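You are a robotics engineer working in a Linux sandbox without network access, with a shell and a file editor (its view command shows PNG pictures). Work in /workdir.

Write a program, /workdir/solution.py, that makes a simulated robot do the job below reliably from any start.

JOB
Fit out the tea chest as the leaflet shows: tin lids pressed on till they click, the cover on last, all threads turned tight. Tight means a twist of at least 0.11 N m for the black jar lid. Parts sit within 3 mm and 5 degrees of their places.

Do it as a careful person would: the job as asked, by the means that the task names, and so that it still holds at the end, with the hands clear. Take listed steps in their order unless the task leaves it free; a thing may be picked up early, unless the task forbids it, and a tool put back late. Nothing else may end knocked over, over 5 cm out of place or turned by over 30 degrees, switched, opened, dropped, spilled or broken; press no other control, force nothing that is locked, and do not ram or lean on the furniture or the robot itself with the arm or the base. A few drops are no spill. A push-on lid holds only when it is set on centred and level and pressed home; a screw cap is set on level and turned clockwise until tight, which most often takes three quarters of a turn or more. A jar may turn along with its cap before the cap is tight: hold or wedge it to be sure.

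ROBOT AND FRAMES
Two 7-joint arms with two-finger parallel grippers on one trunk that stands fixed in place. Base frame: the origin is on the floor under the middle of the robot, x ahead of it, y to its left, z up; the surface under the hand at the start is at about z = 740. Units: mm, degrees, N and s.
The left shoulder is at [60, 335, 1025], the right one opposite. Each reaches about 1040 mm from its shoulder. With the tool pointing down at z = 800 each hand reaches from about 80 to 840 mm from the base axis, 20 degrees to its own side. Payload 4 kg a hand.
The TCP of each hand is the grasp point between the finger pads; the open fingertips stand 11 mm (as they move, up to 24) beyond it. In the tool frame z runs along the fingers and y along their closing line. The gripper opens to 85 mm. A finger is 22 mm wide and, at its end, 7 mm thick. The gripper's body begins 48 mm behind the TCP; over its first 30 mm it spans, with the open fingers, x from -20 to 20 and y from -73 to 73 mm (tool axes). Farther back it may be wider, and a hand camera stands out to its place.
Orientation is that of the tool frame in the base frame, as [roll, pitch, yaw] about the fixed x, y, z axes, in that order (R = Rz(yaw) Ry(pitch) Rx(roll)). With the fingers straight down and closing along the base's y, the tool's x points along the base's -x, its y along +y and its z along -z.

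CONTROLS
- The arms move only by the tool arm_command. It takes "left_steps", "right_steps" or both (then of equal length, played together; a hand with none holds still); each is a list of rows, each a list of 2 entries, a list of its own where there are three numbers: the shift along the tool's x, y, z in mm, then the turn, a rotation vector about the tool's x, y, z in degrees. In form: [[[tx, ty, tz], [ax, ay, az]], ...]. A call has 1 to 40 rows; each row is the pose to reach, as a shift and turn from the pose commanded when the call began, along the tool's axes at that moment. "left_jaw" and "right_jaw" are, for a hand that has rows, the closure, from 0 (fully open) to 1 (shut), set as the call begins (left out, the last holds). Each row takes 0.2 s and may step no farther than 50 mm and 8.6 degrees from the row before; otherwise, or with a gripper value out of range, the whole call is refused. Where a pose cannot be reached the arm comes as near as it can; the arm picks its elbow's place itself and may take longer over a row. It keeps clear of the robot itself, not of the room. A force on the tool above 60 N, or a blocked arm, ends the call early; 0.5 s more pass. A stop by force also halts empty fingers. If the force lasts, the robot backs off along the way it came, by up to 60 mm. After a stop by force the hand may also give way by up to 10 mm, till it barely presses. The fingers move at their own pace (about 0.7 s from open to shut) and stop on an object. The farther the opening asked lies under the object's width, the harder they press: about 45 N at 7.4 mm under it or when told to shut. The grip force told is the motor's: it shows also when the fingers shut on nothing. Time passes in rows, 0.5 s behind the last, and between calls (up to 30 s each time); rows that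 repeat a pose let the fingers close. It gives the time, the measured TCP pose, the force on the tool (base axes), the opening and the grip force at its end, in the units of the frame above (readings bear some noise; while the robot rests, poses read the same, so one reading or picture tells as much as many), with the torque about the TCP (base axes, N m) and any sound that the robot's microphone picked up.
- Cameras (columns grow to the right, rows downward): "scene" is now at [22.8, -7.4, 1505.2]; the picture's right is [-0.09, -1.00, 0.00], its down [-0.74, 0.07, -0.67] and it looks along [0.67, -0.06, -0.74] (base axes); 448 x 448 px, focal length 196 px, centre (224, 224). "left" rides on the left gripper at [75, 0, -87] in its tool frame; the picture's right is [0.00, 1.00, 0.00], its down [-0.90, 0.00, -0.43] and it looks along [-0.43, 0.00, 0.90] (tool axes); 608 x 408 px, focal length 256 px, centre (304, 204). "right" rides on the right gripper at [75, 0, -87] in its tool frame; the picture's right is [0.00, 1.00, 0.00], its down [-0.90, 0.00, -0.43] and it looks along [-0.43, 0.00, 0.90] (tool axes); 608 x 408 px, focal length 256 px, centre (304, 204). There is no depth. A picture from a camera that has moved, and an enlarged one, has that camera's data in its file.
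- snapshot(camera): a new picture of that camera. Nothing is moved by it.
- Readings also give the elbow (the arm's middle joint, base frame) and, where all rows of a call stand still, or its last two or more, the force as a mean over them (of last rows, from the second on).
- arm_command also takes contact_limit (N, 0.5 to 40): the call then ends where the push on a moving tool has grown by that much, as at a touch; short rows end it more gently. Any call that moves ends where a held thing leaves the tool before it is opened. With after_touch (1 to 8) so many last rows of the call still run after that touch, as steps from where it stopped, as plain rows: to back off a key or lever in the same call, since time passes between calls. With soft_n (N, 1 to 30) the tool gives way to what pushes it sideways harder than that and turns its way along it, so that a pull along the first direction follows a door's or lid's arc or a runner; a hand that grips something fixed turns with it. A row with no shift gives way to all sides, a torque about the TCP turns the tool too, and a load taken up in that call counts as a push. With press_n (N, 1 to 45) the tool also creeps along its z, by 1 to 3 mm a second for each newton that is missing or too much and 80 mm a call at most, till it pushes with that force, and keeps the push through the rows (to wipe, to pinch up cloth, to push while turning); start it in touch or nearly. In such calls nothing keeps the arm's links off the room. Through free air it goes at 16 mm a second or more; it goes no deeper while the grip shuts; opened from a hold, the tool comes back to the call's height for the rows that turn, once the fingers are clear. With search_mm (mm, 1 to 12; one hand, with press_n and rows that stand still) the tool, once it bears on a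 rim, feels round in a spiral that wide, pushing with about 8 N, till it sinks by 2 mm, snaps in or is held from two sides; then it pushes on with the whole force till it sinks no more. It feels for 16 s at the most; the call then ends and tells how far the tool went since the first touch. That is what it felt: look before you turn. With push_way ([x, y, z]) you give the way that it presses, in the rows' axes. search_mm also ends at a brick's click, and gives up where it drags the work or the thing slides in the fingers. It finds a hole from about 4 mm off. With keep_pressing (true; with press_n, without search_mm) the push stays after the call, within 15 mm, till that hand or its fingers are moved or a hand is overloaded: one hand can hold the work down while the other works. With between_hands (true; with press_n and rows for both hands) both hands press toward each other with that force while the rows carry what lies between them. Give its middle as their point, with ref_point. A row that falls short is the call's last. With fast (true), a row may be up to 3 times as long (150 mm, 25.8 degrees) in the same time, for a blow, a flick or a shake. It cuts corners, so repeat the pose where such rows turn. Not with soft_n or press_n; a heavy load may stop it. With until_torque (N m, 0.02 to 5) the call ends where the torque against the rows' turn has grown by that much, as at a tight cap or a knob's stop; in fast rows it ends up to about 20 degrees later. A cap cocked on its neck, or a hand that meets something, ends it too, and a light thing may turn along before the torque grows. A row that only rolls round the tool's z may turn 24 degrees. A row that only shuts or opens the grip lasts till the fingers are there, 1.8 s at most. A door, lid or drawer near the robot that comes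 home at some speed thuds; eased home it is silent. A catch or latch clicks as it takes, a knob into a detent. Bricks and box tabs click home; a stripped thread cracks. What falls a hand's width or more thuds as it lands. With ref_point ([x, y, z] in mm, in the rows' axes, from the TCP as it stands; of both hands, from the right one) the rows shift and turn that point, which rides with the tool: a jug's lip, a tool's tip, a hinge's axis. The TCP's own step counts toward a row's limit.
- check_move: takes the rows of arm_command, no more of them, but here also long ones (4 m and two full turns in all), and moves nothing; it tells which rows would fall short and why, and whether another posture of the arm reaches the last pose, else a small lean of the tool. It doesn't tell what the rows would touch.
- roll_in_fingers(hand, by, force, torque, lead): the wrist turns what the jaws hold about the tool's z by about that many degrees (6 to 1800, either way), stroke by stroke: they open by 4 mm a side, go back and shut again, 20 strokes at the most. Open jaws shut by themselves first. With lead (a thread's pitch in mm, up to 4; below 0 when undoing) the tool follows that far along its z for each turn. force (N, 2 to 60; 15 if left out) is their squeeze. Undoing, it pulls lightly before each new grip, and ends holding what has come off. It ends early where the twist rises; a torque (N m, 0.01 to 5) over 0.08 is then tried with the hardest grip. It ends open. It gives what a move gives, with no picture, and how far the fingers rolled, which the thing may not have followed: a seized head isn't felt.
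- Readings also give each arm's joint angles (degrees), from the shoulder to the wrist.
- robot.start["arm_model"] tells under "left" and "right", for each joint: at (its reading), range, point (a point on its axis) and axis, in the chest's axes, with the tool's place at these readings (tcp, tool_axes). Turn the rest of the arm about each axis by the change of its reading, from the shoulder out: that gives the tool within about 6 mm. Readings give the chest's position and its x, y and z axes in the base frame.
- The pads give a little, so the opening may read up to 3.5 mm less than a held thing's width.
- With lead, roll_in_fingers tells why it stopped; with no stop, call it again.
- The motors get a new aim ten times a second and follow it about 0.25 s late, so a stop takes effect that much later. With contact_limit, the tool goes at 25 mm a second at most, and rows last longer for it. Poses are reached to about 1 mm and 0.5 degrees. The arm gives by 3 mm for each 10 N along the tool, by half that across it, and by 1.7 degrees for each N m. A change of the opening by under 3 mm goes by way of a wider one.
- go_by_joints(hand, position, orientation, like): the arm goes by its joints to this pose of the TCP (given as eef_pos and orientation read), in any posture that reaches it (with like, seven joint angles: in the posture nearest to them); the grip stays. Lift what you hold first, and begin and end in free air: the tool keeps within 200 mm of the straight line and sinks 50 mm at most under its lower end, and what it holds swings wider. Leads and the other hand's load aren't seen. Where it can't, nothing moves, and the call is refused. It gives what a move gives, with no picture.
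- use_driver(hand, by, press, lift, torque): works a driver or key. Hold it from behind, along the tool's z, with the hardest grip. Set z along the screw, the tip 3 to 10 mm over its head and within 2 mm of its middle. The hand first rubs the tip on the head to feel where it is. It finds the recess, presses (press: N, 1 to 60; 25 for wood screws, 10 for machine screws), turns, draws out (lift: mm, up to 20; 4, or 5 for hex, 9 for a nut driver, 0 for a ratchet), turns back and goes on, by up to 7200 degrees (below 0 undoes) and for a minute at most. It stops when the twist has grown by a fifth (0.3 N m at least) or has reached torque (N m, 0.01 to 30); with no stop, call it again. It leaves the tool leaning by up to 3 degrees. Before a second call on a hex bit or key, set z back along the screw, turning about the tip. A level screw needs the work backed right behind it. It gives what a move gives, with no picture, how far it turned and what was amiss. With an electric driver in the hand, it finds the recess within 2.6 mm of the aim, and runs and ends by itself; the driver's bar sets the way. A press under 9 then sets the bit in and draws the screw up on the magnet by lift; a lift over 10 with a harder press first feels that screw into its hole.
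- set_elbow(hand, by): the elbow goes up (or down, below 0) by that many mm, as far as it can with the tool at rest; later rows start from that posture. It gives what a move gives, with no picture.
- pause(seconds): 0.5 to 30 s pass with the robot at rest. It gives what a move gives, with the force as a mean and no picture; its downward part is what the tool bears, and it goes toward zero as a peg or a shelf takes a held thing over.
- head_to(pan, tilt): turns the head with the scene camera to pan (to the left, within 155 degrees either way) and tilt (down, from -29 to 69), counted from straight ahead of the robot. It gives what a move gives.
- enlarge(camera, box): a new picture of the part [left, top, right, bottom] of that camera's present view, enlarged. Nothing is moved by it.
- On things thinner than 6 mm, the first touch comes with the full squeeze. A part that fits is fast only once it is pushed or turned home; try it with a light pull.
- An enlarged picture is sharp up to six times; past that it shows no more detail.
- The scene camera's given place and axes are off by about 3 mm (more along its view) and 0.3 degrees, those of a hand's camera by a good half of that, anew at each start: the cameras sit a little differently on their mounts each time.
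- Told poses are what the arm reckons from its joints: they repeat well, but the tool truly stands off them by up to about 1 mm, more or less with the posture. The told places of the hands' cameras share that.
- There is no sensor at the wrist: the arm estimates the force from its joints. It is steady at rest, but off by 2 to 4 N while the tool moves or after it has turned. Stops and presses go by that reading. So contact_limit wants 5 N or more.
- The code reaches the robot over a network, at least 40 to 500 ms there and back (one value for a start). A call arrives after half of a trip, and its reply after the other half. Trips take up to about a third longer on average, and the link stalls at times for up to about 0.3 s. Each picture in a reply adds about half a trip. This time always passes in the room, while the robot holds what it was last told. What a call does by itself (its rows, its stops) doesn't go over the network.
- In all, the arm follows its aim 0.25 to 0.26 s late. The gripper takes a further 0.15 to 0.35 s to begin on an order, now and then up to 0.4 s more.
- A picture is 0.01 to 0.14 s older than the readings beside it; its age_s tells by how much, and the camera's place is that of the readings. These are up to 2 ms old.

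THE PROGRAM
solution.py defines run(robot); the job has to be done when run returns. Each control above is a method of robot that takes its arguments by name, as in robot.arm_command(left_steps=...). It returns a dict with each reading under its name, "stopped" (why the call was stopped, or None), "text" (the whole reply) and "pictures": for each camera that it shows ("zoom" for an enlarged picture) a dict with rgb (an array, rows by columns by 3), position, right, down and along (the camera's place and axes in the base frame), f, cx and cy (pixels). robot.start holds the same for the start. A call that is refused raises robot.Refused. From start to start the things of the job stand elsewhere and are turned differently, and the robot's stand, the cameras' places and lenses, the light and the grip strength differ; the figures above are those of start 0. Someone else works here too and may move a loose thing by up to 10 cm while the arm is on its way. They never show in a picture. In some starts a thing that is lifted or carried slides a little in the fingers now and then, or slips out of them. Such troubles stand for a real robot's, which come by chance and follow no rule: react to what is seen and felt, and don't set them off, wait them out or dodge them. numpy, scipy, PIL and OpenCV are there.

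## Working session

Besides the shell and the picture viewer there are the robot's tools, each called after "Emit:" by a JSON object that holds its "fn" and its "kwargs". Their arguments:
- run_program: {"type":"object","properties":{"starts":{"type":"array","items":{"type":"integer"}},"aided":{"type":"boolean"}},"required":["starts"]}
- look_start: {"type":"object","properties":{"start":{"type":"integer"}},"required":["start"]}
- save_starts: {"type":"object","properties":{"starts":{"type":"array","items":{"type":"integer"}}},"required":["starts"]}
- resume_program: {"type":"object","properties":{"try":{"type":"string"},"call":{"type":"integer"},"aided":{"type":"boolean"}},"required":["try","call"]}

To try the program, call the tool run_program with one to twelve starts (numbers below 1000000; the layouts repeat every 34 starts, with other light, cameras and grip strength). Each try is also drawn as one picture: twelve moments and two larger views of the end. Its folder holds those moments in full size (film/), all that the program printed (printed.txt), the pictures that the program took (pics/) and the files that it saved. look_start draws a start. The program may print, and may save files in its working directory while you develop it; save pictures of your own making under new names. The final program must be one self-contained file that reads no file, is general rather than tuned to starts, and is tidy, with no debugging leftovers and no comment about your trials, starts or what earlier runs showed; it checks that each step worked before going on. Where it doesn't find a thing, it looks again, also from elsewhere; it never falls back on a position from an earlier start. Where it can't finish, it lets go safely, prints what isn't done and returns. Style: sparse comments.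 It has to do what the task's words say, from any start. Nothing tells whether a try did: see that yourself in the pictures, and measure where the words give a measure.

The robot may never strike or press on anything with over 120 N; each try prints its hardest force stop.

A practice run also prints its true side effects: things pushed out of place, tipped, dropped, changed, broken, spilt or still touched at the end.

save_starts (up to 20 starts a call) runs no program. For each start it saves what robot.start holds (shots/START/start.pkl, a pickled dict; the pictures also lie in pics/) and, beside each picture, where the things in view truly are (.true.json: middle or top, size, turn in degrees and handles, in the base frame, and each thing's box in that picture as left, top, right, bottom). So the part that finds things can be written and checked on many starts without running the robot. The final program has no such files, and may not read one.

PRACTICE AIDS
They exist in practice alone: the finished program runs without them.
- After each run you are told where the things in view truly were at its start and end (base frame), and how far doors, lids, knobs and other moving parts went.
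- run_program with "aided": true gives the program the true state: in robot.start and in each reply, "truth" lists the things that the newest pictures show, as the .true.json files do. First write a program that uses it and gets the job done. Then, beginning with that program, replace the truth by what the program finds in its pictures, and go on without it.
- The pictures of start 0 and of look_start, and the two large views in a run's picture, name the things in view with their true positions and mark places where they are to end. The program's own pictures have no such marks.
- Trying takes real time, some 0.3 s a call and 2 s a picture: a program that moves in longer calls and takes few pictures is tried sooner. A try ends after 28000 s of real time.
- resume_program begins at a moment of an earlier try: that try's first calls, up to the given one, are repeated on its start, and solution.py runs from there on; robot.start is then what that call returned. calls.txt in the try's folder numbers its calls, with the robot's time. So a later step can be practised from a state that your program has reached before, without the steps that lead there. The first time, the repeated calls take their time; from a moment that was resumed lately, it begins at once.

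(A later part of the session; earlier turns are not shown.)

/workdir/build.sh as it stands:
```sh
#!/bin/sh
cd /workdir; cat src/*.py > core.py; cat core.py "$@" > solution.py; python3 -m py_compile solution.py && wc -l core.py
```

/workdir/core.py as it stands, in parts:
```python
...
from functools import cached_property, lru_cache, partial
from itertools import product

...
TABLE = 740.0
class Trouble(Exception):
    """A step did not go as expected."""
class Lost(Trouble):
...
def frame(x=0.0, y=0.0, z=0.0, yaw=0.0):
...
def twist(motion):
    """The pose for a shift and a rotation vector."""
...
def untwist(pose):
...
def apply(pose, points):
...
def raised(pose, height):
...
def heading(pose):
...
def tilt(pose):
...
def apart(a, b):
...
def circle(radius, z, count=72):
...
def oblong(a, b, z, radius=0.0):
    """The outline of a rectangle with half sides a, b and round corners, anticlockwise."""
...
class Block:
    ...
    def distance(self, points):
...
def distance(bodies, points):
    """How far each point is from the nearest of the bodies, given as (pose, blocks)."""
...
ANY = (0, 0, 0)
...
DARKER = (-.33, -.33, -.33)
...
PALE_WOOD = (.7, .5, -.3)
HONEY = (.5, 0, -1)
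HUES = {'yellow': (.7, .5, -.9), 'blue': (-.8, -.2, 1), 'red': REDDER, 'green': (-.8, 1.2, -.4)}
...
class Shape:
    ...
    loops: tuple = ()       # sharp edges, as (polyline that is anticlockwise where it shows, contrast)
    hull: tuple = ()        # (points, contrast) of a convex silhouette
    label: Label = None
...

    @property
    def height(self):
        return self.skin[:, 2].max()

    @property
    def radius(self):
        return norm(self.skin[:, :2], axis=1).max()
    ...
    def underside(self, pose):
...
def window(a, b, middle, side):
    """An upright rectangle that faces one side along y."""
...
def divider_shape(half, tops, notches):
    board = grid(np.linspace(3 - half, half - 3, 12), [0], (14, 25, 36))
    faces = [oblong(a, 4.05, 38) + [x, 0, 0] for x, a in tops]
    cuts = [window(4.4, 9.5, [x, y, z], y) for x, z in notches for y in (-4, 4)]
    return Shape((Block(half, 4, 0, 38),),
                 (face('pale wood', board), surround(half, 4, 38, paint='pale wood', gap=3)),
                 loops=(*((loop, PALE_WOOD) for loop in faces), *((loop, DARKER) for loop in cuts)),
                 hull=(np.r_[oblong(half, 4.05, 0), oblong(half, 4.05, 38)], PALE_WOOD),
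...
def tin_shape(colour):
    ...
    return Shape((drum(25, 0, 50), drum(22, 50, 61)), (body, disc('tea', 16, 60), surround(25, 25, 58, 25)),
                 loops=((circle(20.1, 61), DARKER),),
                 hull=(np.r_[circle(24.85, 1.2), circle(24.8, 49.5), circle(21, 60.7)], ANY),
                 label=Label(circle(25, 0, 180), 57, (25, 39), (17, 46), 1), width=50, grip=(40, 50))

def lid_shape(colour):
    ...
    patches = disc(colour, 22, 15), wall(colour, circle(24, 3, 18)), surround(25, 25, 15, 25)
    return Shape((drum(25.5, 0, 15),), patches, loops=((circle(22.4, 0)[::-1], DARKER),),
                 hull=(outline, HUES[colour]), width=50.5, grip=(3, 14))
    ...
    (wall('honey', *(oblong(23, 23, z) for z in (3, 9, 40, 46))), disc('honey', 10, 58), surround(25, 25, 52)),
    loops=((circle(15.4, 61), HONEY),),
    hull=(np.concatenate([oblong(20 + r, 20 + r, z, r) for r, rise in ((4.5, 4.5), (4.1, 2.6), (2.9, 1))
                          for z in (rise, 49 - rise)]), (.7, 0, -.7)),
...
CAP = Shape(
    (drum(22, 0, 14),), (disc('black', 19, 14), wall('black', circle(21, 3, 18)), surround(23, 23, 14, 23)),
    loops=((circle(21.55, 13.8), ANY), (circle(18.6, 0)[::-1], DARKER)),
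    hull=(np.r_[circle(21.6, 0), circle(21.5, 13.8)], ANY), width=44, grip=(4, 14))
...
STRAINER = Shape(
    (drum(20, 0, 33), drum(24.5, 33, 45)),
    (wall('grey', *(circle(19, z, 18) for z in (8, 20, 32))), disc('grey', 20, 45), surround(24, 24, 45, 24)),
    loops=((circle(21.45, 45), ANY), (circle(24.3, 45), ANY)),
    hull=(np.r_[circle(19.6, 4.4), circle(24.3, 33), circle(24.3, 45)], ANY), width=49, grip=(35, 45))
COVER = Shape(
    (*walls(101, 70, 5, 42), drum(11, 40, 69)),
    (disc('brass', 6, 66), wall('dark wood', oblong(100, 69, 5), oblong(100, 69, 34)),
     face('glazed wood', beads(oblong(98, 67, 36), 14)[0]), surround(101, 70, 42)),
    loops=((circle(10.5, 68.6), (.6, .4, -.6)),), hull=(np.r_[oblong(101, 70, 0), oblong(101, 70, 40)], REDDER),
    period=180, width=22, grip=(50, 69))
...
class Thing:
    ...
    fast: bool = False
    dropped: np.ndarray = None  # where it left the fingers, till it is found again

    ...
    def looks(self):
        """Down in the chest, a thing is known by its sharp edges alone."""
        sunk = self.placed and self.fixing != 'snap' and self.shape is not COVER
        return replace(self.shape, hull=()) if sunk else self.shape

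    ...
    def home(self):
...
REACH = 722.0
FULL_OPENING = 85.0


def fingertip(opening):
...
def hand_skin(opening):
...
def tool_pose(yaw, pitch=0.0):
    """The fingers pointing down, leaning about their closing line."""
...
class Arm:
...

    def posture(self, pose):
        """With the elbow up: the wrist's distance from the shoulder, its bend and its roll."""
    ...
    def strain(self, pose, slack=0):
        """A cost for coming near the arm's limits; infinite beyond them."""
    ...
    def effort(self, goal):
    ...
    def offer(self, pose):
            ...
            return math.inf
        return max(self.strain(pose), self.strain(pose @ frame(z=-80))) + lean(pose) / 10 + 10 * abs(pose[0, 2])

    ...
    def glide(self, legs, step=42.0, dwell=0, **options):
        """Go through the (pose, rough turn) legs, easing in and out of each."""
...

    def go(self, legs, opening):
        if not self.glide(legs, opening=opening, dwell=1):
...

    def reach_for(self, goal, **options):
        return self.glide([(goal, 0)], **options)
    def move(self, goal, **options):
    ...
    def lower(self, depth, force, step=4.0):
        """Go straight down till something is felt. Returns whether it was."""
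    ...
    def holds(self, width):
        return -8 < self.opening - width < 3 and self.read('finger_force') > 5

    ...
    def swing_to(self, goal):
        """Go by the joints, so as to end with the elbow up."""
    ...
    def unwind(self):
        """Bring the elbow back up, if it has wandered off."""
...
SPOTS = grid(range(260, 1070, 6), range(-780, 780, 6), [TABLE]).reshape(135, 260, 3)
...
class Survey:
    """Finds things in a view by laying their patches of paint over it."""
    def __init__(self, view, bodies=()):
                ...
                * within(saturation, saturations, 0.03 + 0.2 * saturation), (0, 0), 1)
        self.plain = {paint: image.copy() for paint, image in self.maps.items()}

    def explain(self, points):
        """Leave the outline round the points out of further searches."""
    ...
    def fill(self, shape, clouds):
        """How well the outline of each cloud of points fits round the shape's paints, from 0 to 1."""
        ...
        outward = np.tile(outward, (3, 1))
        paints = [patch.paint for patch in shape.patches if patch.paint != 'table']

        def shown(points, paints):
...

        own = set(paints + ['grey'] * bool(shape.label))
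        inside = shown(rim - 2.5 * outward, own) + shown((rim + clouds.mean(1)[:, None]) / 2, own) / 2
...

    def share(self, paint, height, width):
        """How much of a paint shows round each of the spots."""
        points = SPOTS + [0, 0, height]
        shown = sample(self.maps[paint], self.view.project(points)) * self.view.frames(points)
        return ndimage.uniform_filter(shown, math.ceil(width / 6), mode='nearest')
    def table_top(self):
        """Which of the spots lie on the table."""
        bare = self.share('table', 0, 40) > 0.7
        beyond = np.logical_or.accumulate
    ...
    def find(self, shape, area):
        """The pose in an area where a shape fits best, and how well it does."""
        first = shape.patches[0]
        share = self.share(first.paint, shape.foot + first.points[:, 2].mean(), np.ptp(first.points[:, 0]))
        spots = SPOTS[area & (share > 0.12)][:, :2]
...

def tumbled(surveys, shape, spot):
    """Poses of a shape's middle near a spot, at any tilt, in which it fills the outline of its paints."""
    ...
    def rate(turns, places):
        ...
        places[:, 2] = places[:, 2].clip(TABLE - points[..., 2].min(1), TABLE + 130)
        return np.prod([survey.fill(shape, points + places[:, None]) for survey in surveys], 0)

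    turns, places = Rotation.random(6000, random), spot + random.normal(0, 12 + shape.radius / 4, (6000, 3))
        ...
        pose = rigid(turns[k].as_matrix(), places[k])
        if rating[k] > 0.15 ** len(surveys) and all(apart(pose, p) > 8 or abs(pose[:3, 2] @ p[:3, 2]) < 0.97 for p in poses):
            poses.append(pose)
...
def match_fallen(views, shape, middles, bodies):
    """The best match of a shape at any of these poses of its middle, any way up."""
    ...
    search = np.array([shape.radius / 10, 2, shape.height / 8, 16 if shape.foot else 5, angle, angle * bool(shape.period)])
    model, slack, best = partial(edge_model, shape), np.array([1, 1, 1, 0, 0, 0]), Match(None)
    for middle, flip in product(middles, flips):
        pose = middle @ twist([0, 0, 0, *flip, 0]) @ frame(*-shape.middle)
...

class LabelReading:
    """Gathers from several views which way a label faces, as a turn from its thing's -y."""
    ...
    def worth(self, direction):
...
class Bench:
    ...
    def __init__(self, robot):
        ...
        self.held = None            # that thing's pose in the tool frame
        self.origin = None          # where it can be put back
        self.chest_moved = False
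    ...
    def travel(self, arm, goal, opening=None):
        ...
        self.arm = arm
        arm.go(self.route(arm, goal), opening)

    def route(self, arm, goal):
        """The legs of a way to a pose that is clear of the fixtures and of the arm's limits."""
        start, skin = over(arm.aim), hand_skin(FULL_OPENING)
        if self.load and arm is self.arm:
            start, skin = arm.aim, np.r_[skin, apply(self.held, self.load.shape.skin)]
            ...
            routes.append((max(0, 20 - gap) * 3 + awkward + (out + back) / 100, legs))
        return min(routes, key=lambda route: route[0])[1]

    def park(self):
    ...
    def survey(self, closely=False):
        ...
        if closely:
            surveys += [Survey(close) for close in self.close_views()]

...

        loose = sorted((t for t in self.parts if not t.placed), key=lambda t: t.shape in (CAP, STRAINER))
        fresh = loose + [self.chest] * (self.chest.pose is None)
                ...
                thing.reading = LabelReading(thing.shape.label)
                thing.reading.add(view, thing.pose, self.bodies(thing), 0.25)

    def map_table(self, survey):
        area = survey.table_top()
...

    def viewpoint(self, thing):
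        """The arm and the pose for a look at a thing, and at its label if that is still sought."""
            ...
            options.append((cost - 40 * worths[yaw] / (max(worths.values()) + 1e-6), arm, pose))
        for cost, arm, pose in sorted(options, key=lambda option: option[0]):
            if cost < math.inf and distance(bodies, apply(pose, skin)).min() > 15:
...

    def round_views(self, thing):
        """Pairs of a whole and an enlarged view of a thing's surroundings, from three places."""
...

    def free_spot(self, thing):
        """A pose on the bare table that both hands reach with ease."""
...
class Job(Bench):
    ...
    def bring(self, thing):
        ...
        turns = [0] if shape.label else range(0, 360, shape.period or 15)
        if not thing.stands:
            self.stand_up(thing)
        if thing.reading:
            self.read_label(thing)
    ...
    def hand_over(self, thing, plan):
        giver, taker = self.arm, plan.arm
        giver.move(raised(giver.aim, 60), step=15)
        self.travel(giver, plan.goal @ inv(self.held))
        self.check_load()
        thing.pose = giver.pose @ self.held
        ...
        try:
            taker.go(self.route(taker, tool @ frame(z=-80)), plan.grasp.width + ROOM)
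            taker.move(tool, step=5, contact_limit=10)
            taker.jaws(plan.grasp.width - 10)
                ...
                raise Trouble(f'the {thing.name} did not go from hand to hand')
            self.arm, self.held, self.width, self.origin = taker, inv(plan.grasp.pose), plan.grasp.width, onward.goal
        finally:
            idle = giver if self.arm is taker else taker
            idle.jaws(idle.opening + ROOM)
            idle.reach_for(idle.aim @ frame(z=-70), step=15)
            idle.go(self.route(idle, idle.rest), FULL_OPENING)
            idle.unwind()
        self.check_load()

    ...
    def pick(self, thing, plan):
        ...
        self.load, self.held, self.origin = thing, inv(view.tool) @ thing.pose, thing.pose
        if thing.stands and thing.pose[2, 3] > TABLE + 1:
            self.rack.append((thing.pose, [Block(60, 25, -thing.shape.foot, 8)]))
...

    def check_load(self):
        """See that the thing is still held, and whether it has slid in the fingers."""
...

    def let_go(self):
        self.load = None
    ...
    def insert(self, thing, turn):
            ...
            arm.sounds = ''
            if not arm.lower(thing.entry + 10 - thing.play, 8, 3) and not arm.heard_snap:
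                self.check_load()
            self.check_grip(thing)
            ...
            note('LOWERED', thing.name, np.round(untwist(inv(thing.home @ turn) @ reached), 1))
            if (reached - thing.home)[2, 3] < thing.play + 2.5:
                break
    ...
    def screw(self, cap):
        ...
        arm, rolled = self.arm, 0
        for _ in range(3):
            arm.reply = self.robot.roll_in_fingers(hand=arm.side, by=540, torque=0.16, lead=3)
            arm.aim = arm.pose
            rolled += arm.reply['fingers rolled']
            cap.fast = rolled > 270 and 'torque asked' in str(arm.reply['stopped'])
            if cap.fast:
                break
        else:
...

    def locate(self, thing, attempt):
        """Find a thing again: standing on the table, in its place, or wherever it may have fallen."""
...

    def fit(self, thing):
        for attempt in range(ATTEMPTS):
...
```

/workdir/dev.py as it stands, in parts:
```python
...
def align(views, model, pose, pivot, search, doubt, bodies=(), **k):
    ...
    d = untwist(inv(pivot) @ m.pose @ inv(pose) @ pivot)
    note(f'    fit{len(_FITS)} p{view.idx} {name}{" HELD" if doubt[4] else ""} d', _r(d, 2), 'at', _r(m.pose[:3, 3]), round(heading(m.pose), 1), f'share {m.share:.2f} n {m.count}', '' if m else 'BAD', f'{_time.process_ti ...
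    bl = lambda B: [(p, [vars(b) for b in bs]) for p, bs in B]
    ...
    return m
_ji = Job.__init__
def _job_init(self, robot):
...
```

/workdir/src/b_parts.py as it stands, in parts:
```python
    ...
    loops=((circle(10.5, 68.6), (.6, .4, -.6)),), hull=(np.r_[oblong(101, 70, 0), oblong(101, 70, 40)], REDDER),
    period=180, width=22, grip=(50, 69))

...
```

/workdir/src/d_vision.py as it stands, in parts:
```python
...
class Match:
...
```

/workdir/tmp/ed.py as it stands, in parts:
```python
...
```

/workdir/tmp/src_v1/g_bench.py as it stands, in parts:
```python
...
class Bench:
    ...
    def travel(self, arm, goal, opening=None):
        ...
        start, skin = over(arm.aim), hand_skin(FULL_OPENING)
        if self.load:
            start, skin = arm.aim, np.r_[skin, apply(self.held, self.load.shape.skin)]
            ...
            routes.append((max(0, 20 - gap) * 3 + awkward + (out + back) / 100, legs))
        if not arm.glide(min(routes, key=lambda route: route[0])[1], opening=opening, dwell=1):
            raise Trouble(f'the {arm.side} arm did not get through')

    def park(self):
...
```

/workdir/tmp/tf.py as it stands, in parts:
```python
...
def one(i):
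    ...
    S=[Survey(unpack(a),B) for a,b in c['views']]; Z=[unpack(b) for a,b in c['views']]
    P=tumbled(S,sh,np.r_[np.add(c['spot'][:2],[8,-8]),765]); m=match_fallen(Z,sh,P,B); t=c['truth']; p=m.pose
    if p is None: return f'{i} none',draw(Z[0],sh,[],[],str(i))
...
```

```bash
cd /workdir/tmp; export OMP_NUM_THREADS=1; grep -h -A1 -E "'jaw': 0\.(6|86)\}" ../runs/016_*/log.txt | grep -oE "w [0-9.]+ [0-9.]+" | sort | awk '{print $2}' | uniq | tr '\n' ' '; cat > e.py <<'E'
from ed import *
sub('b','''    hull: tuple = () ''','''    marks: tuple = ()       # more of them, which tell which way up it has fallen
    hull: tuple = () ''')
sub('b','''    faces = [oblong(a, 4.05, 38) + [x, 0, 0] for x, a in tops]
    cuts = [window(4.4, 9.5, [x, y, z], y) for x, z in notches for y in (-4, 4)]
''','')
sub('b','''loops=(*((loop, PALE_WOOD) for loop in faces), *((loop, DARKER) for loop in cuts)),''','''loops=tuple((oblong(a, 4.05, 38) + [x, 0, 0], PALE_WOOD) for x, a in tops),
                 marks=tuple((window(4.4, 9.5, [x, y, z], y), DARKER) for x, z in notches for y in (-4, 4)),''')
sub('b','loops=((circle(22.4, 0)[::-1], DARKER),),','marks=((circle(23.1, 0)[::-1], DARKER),),')
sub('b','loops=((circle(21.55, 13.8), ANY), (circle(18.6, 0)[::-1], DARKER)),','loops=((circle(21.55, 13.8), ANY),), marks=((circle(18.6, 0)[::-1], DARKER),),')
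sub('b','''                 loops=((circle(20.1, 61), DARKER),),
''','''                 loops=((circle(20.1, 61), DARKER),),
                 marks=tuple((loop, np.negative(HUES[colour])) for loop in (circle(24.8, 49.5)[::-1], circle(21.5, 50))),
''')
sub('b','''    loops=((circle(15.4, 61), HONEY),),
''','''    loops=((circle(15.4, 61), HONEY),), marks=((circle(17, 60.5), ANY), (circle(17, 60.5)[::-1], ANY)),
''')
sub('b','''        """Down in the chest, a thing is known by its sharp edges alone."""
        sunk = self.placed and self.fixing != 'snap' and self.shape is not COVER
''','''        """Down in the chest, a thing that has sharp edges is known by them alone."""
        sunk = self.placed and self.shape.loops and self.shape is not COVER
''')
sub('e','''    model, slack, best = partial(edge_model, shape), np.array([1, 1, 1, 0, 0, 0]), Match(None)
''','''    model = partial(edge_model, replace(shape, loops=shape.loops + shape.marks))
    slack, best = np.array([1, 1, 1, 0, 0, 0]), Match(None)
''')
sub('e','def tumbled(surveys, shape, spot):','def tumbled(surveys, shape, spot, bodies):')
sub('e','''        return np.prod([survey.fill(shape, points + places[:, None]) for survey in surveys], 0)
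''','''        fills = [survey.fill(shape, points + places[:, None]) for survey in surveys]
        return np.prod(fills, 0) ** (1 / len(surveys)) * (distance(bodies, places + [0, 0, 6]) > 0)
''')
sub('e','rating[k] > 0.15 ** len(surveys) and','rating[k] > 0.33 and')
sub('e','''        self.plain =''','''        for pose, blocks in view.hand:
            for block in blocks:
                self.explain(apply(pose, block.skin()))
        self.plain =''')
sub('e','''    def share(self, paint, height, width):
        """How much of a paint shows round each of the spots."""
        points = SPOTS + [0, 0, height]
        shown = sample(self.maps[paint], ''','''    def share(self, paint_map, height, width):
        """How much of a paint shows round each of the spots."""
        points = SPOTS + [0, 0, height]
        shown = sample(paint_map, ''')
sub('e',"self.share('table', 0, 40)","self.share(self.maps['table'], 0, 40)")
sub('e',"self.share(first.paint, shape.foot + first.points[:, 2].mean(), np.ptp(first.points[:, 0]))","self.share(self.maps[shape.paint], shape.foot + points[:, 2].mean(), np.ptp(points[:, 0]))")
sub('e',"first = shape.patches[0]","points = shape.patches[0].points")
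sub('e','''        paints = [patch.paint for patch in shape.patches if patch.paint != 'table']
''','')
span('e',"        own = set(",'    def share','''        own = {patch.paint for patch in shape.patches} - {'table'} | ({'grey'} if shape.label else set())
        inside = shown(rim - 2.5 * outward, own) + shown((rim + clouds.mean(1)[:, None]) / 2, own) / 2
        return (inside + shown(rim - 4 * outward, [shape.paint])) / 2.5 * (1 - shown(rim + 3 * outward, [shape.paint]))

''')
sub('b','''    @property
    def middle''','''    @property
    def paint(self):
        return self.patches[0].paint

    @property
    def middle''')
sub('tmp/tf.py','765]); m=','765],B); m=')
sub('g','surveys += [Survey(close) for close','surveys += [Survey(close, self.bodies()) for close')
sub('g','''                thing.reading.add(view, thing.pose, self.bodies(thing), 0.25)
''','''                thing.reading.add(view, thing.pose, self.bodies(thing), 0.25)
        return surveys
''')
sub('g','key=lambda t: t.shape in (CAP, STRAINER))','key=lambda t: (t.dropped is not None, t.shape in (CAP, STRAINER)))')
span('g','    def viewpoint(','        for cost, arm, pose in sorted(options','''    def viewpoint(self, thing, eyes=None):
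        """The arm and the pose for a look at a thing: at its label if that is sought, and away from earlier eyes."""
        skin, bodies = hand_skin(FULL_OPENING), self.bodies()
        far = 0 if eyes is None else 30
        place = frame(*thing.pose[:2, 3], CRUISE + thing.shape.radius / 3 + far)
        worths = {yaw: thing.reading.worth(tool_pose(yaw - heading(thing.pose))[:3, 0]) if thing.reading else 0
                  for yaw in range(0, 360, 15)}
        options = []
        for arm, yaw, pitch in product(self.arms, worths, LEANS):
            pose = aside(place @ tool_pose(yaw, pitch), 35 + thing.shape.radius / 2)
            novelty = min([200] + [apart(pose @ MOUNT, eye) for eye in eyes or ()])
            cost = arm.strain(pose) + abs(pitch) / 2 + arm.effort(pose) - novelty / 3
            options.append((cost - 40 * worths[yaw] / (max(worths.values()) + 1e-6), arm, pose))
''')
span('g','    def round_views(','    def free_spot','''    def traces(self, thing, surveys):
        """The spots where a thing's paint shows that nothing else accounts for, the likeliest first."""
        paint = thing.shape.paint
        alike = [t.body for t in self.parts if t.shape.paint == paint and t.pose is not None and t is not thing]
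        apart_from_alike = (distance(alike, SPOTS + [0, 0, 20]) / 45).clip(0, 1) ** 2
        score = self.area * np.max([s.share(s.maps[paint], 15, 36) + s.share(s.plain[paint], 40, 36) * apart_from_alike
                                    for s in surveys], 0)
        if thing.dropped is not None:
            score /= 1 + norm(SPOTS - thing.dropped, axis=2) / 500
        while score.max() > 0.2:
            spot = SPOTS.reshape(-1, 3)[score.argmax()]
            score[norm(SPOTS - spot, axis=2) < 45 + thing.shape.radius] = 0
            yield spot

    def examine(self, thing, spot):
        """Look for a thing round a spot from three sides, however it may lie. Returns whether it is there."""
        shape, bodies, surveys, views = thing.shape, self.bodies(thing), [], []
        middles, thing.reading = [frame(*spot[:2], TABLE + 35)], None
        while middles and len(views) < 3:
            thing.pose = frame(*middles[0][:3, 3] - shape.middle)
            self.travel(*self.viewpoint(thing, [view.pose for view in views]), FULL_OPENING)
            surveys.append(Survey(self.look(), bodies))
            middles = tumbled(surveys, shape, middles[0][:3, 3], bodies)
            views += [self.look(shape, middle @ frame(*-shape.middle), 25) for middle in middles[:1]]
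        found = match_fallen(views, shape, middles, bodies)
        note('EXAMINED', thing.name, spot[:2].round(), len(middles), round(found.share, 2), found.count, found.pose is not None and (apply(found.pose, [0, 0, shape.height / 2]).round(1), round(tilt(found.pose))))
        thing.pose = rested(shape, found.pose) if found else None
        if found and shape.label:
            thing.reading = LabelReading(shape.label)
        return bool(found)

''')
sub('e','class LabelReading:','''def rested(shape, pose):
    """The pose put right where it is nearly upright, or nearly on the table."""
    if tilt(pose) < 4:
        pose = frame(*apply(pose, shape.middle) - shape.middle, heading(pose))
    for level in (TABLE, TABLE + shape.foot):
        if shape.underside(pose) < level + 4:
            return raised(pose, level - shape.underside(pose))
    return pose


class LabelReading:''')
span('h','    def locate(','    def fit(','''    def at_home(self, thing):
        """Whether a thing has fallen into its place. One with a label still has to come out again."""
        thing.pose, thing.placed, thing.reading = thing.home, True, None
        self.travel(*self.viewpoint(thing), FULL_OPENING)
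        found = self.match(thing, 4, 6)
        thing.pose = found.pose if found.share > 0.65 else None
        thing.placed = thing.pose is not None and not thing.shape.label
        thing.fast = thing.placed and thing.fixing != 'screw'
        return thing.pose is not None

    def track_down(self, thing, surveys):
        spots = [] if thing.pose is None else [thing.pose[:3, 3]]
        spots += [*islice(self.traces(thing, surveys), 4), thing.home[:3, 3]]
        if thing.dropped is not None:
            spots.insert(2, thing.dropped)
            if thing.shape.loops and norm((thing.dropped - thing.home[:3, 3])[:2]) < 60 and self.at_home(thing):
                return
        for k, spot in enumerate(spots):
            if all(norm((spot - other)[:2]) > 35 for other in spots[:k]) and self.examine(thing, spot):
                return
        raise Lost(thing)

    def locate(self, thing, attempt):
        """Find a thing again: standing on the table, in its place, or wherever it may have fallen."""
        surveys = self.survey(closely=attempt > 2 and thing.pose is None)
        if self.chest.reading:
            self.find_chest()
        if thing.placed:
            self.travel(*self.viewpoint(thing), FULL_OPENING)
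            self.confirm(thing)
        elif thing.pose is None or thing.dropped is not None or attempt > 1:
            self.track_down(thing, surveys)

''')
sub('h','''        if not thing.stands:
            self.stand_up(thing)
''','''        for _ in range(3):
            if thing.stands:
                break
            self.stand_up(thing)
            if not self.examine(thing, thing.pose[:3, 3]):
                raise Lost(thing)
''')
sub('b','# where it left the fingers, till it is found again','# where it last left the fingers, if that was by mishap')
sub('c','return -8 < self.opening','return -4.5 < self.opening')
# in-hand tracking against the look it had when it was taken
span('h','    def check_load','    def let_go','''    def match_load(self, view, seen):
        """Find the load in the fingers, given its last seen pose in the tool frame."""
        model, pivot = partial(edge_model, self.load.shape), view.tool @ frame(z=16)
        search, doubt = np.array([[6, 0, 6, 0, 6, 0], [3, .3, 2, .2, 4, .5]])
        found = Match(view.tool @ seen)
        for pitch in (0, 12, -12, 24, -24):
            if found.share < 0.8:
                start = pivot @ twist([0, 0, 0, 0, pitch, 0]) @ frame(z=-16) @ seen
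                other = align([view], model, start, pivot, search, doubt, self.bodies())
                found = other if other.share > found.share + 0.08 else found
        return replace(found, pose=inv(view.tool) @ found.pose)

    def check_load(self):
        """See that the thing is still held, and whether it has slid in the fingers."""
        thing = self.load
        self.check_grip(thing)
        found = self.match_load(self.look(thing.shape, self.arm.pose @ self.held), self.seen)
        if not found:
            raise Trouble(f'the {thing.name} sits askew in the fingers')
        slide = found.pose @ inv(self.seen)
        if (abs(untwist(frame(z=-16) @ slide @ frame(z=16))) > [0.8, 1, 1.2, 2, 1.5, 2]).any():
            note('SLID', thing.name, untwist(frame(z=-16) @ slide @ frame(z=16)).round(1))
            self.held, self.seen = slide @ self.held, found.pose

''')
sub('h','''        if thing.stands and thing.pose''','''        self.seen = self.match_load(view, self.held).pose if thing.stands else self.held
        if thing.stands and thing.pose''')
sub('g','''        self.origin = None ''','''        self.seen = None            # the same, as the camera last made it out
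        self.origin = None ''')
sub('h','''            self.arm, self.held, self.width, self.origin = taker, inv(plan.grasp.pose), plan.grasp.width, onward.goal
''','''            self.arm, self.width, self.origin = taker, plan.grasp.width, onward.goal
            self.held = self.seen = inv(plan.grasp.pose)
''')
sub('h','''        giver.move(raised(giver.aim, 60), step=15)
        self.travel(giver, plan.goal @ inv(self.held))
''','''        self.travel(giver, giver.ready)
        giver.swing_to(plan.goal @ inv(self.held))
''')
sub('h','''            taker.go(self.route(taker, tool @ frame(z=-80)), plan.grasp.width + ROOM)
''','''            taker.swing_to(tool @ frame(z=-BACK))
            taker.move(tool @ frame(z=-50), opening=plan.grasp.width + ROOM, dwell=3)
''')
sub('h','''            idle.reach_for(idle.aim @ frame(z=-70), step=15)
            idle.go(self.route(idle, idle.rest), FULL_OPENING)
            idle.unwind()
''','''            idle.reach_for(idle.aim @ frame(z=-BACK), step=20)
            idle.swing_to(idle.rest)
''')
sub('c','pose @ frame(z=-80)','pose @ frame(z=-BACK)')
sub('c','FULL_OPENING = 85.0\n','FULL_OPENING = 85.0\nBACK = 110      # how far a hand keeps back before and after it meets the other\n')
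sub('c','''    def posture(''','''    @property
    def ready(self):
        """A pose in free air, from which the hand can swing round."""
        return frame(0, -300 * self.sign, -90) @ self.rest

    def posture(''')
span('c','    def go(self','    def reach_for','')
span('g','        arm.go(self.route','        start, skin = over','')
sub('g','if self.load and arm is self.arm:','if self.load:')
sub('g','''        return min(routes, key=lambda route: route[0])[1]
''','''        if not arm.glide(min(routes, key=lambda route: route[0])[1], opening=opening, dwell=1):
            raise Trouble(f'the {arm.side} arm did not get through')
''')
sub('h','''            if not arm.lower(thing.entry + 10 - thing.play, 8, 3) and not arm.heard_snap:
''','''            touched = arm.lower(thing.entry + 10 - thing.play, 8, 3)
            if thing.fixing == 'push' or not (touched or arm.heard_snap):
''')
sub('h','< thing.play + 2.5:','< thing.play + 2.5 and tilt(reached) < 4:')
sub('a','from itertools import product','from itertools import islice, product')
E
python3 e.py; (cd ..; ./build.sh dev.py); python3 tf.py
```

```text
23.5 23.6 23.7 23.9 24.0 24.1 24.2 42.8 42.9 43.1 43.2 43.3 43.5 43.6 43.7 1805 core.py
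1:0.79 2:0.72 3:0.94 7 none 8:0.89 10:0.71 11:0.73 12:0.86 13:0.81 15:0.67 16 none 17 none 18 none 19:0.94 20:0.71 
21 hort divider v3 0.57 True 105 (0, [-107.0, 29.0, -18.0]) 17s
 22:0.77 24:0.80 25 none 27:0.92 28:0.65 29:0.99 31 none 32:0.72 34:0.88 35:0.86 37:0.91 39 none 40:0.59 41:0.90 42:0.93
```

```bash
cd /workdir/tmp; export OMP_NUM_THREADS=1; sed -i 's/period=180, width=22/period=180, width=24/' ../src/b_parts.py; cat > rad.py <<'E'
from fv import *
C=list(cases()); ims=[]
for i in (7,18,25,39,40,32):
    r,n,c,d=C[i]; sh=SH[n]; B=[(p,SH[k].blocks) for k,(p,_) in d['poses'].items() if p is not None and k!=n]
    S=[Survey(unpack(a),B) for a,b in c['views']]; Z=[unpack(b) for a,b in c['views']]
    p=match_fallen(Z,replace(sh,marks=()),tumbled(S,sh,np.r_[c['spot'][:2],765],B),B).pose
    if i==39: p=p@frame(z=50)@twist([0,0,0,180,0,0])
    sl=np.array([.5,.5,0,0,0,0]); out=[]
    for l,k in sh.marks:
        for s in (1,-1):
            M=[align([v],partial(edge_model,replace(sh,hull=(),loops=((l,s*k),))),p,frame(),sl,sl) for v in Z]
            out.append((round(float(sum(m.share*m.count for m in M))),sum(m.count for m in M)))
    print(i,out)
E
python3 rad.py
```

```text
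7 [(4, 144), (58, 144), (0, 0), (0, 0)]
18 [(0, 123), (63, 123), (34, 72), (0, 72)]
25 [(4, 202), (111, 202), (0, 0), (0, 0)]
39 [(0, 0), (0, 0), (54, 144), (30, 144)]
40 [(9, 72), (38, 72), (30, 72), (0, 72)]
32 [(0, 0), (0, 0), (89, 216), (1, 216)]
```

```bash
cd /workdir/tmp; export OMP_NUM_THREADS=1; python3 - <<'E'
from ed import *
sub('b','marks=tuple((loop, np.negative(HUES[colour])) for loop in (circle(24.8, 49.5)[::-1], circle(21.5, 50))),','marks=((circle(24.8, 49.5)[::-1], HUES[colour]), (circle(21.5, 50), np.negative(HUES[colour]))),')
sub('e','partial(edge_model, replace(shape, loops=shape.loops + shape.marks))','partial(group_model, [(frame(), replace(shape, loops=shape.loops + shape.marks))])')
sub('dev.py',"    note(f'    fit{","    if _ST.get('quiet'): return m\n    note(f'    fit{")
sub('dev.py',"_ji = Job.__init__","""_mf = match_fallen
def match_fallen(views, shape, middles, bodies):
    _ST['quiet'] = 1; m = _mf(views, shape, middles, bodies); _ST['quiet'] = 0
    if m.pose is not None: align(views[:1], partial(group_model, [(frame(), shape)]), m.pose, frame(), np.zeros(6), np.zeros(6), bodies)
    return m
_ji = Job.__init__""")
E
(cd ..; ./build.sh dev.py); python3 tf.py; grep -c . ../runs/017_start{3,5,9}/calls.txt; for r in 017_start3 017_start5 017_start9 018_start1 018_start4 018_start7; do python3 - $r <<'E'
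import pickle,sys
d=pickle.load(open(f'/workdir/runs/{sys.argv[1]}/dev.pkl','rb')); print(sys.argv[1],[i for i,c in enumerate(d['calls']) if c[0]=='snapshot' and c[1]['camera']=='scene'])
E
done; grep -B2 TROUBLE ../runs/018_start7/log.txt | cut -c1-220 | tail -4
```

```text
1805 core.py
1:0.79 2:0.79 3:0.94 7:0.86 8:0.89 10:0.71 11:0.73 12:0.88 13:0.81 15:0.73 16:0.88 17:0.88 18:0.68 19:0.94 20:0.71 
21 hort divider v3 0.57 True 105 (0, [-107.0, 29.0, -18.0]) 20s
 22:0.77 24:0.80 25:0.80 27:0.92 28:0.76 29:0.99 31:0.79 32:0.81 34:0.88 35:0.86 37:0.91 39:0.82 40:0.71 41:0.90 42:0.93
../runs/017_start3/calls.txt:221
../runs/017_start5/calls.txt:248
../runs/017_start9/calls.txt:197
017_start3 [2, 151]
017_start5 [3, 154]
017_start9 [2, 126]
018_start1 [2, 201]
018_start4 [2, 190]
018_start7 [2, 246]
--
  #354 t646.1 r  4  [445.7, 16.4, 982.6] F [3.0, 1.3, -4.0] w 85.2 0.1 q [17, 136, 120, 91, 160]
  #355 t650.4 r  40 {'jaw': 0.0} [446.6, -360.4, 966.2] F [3.9, 2.0, -3.1] w 85.2 0.2 q [-52, 145, 87, 117, 173] right hand out of reach, approached as far as the arm can: row 13 (row 13: joint 4, 6, 7 at its end (1 is a
TROUBLE the right arm did not get through
```

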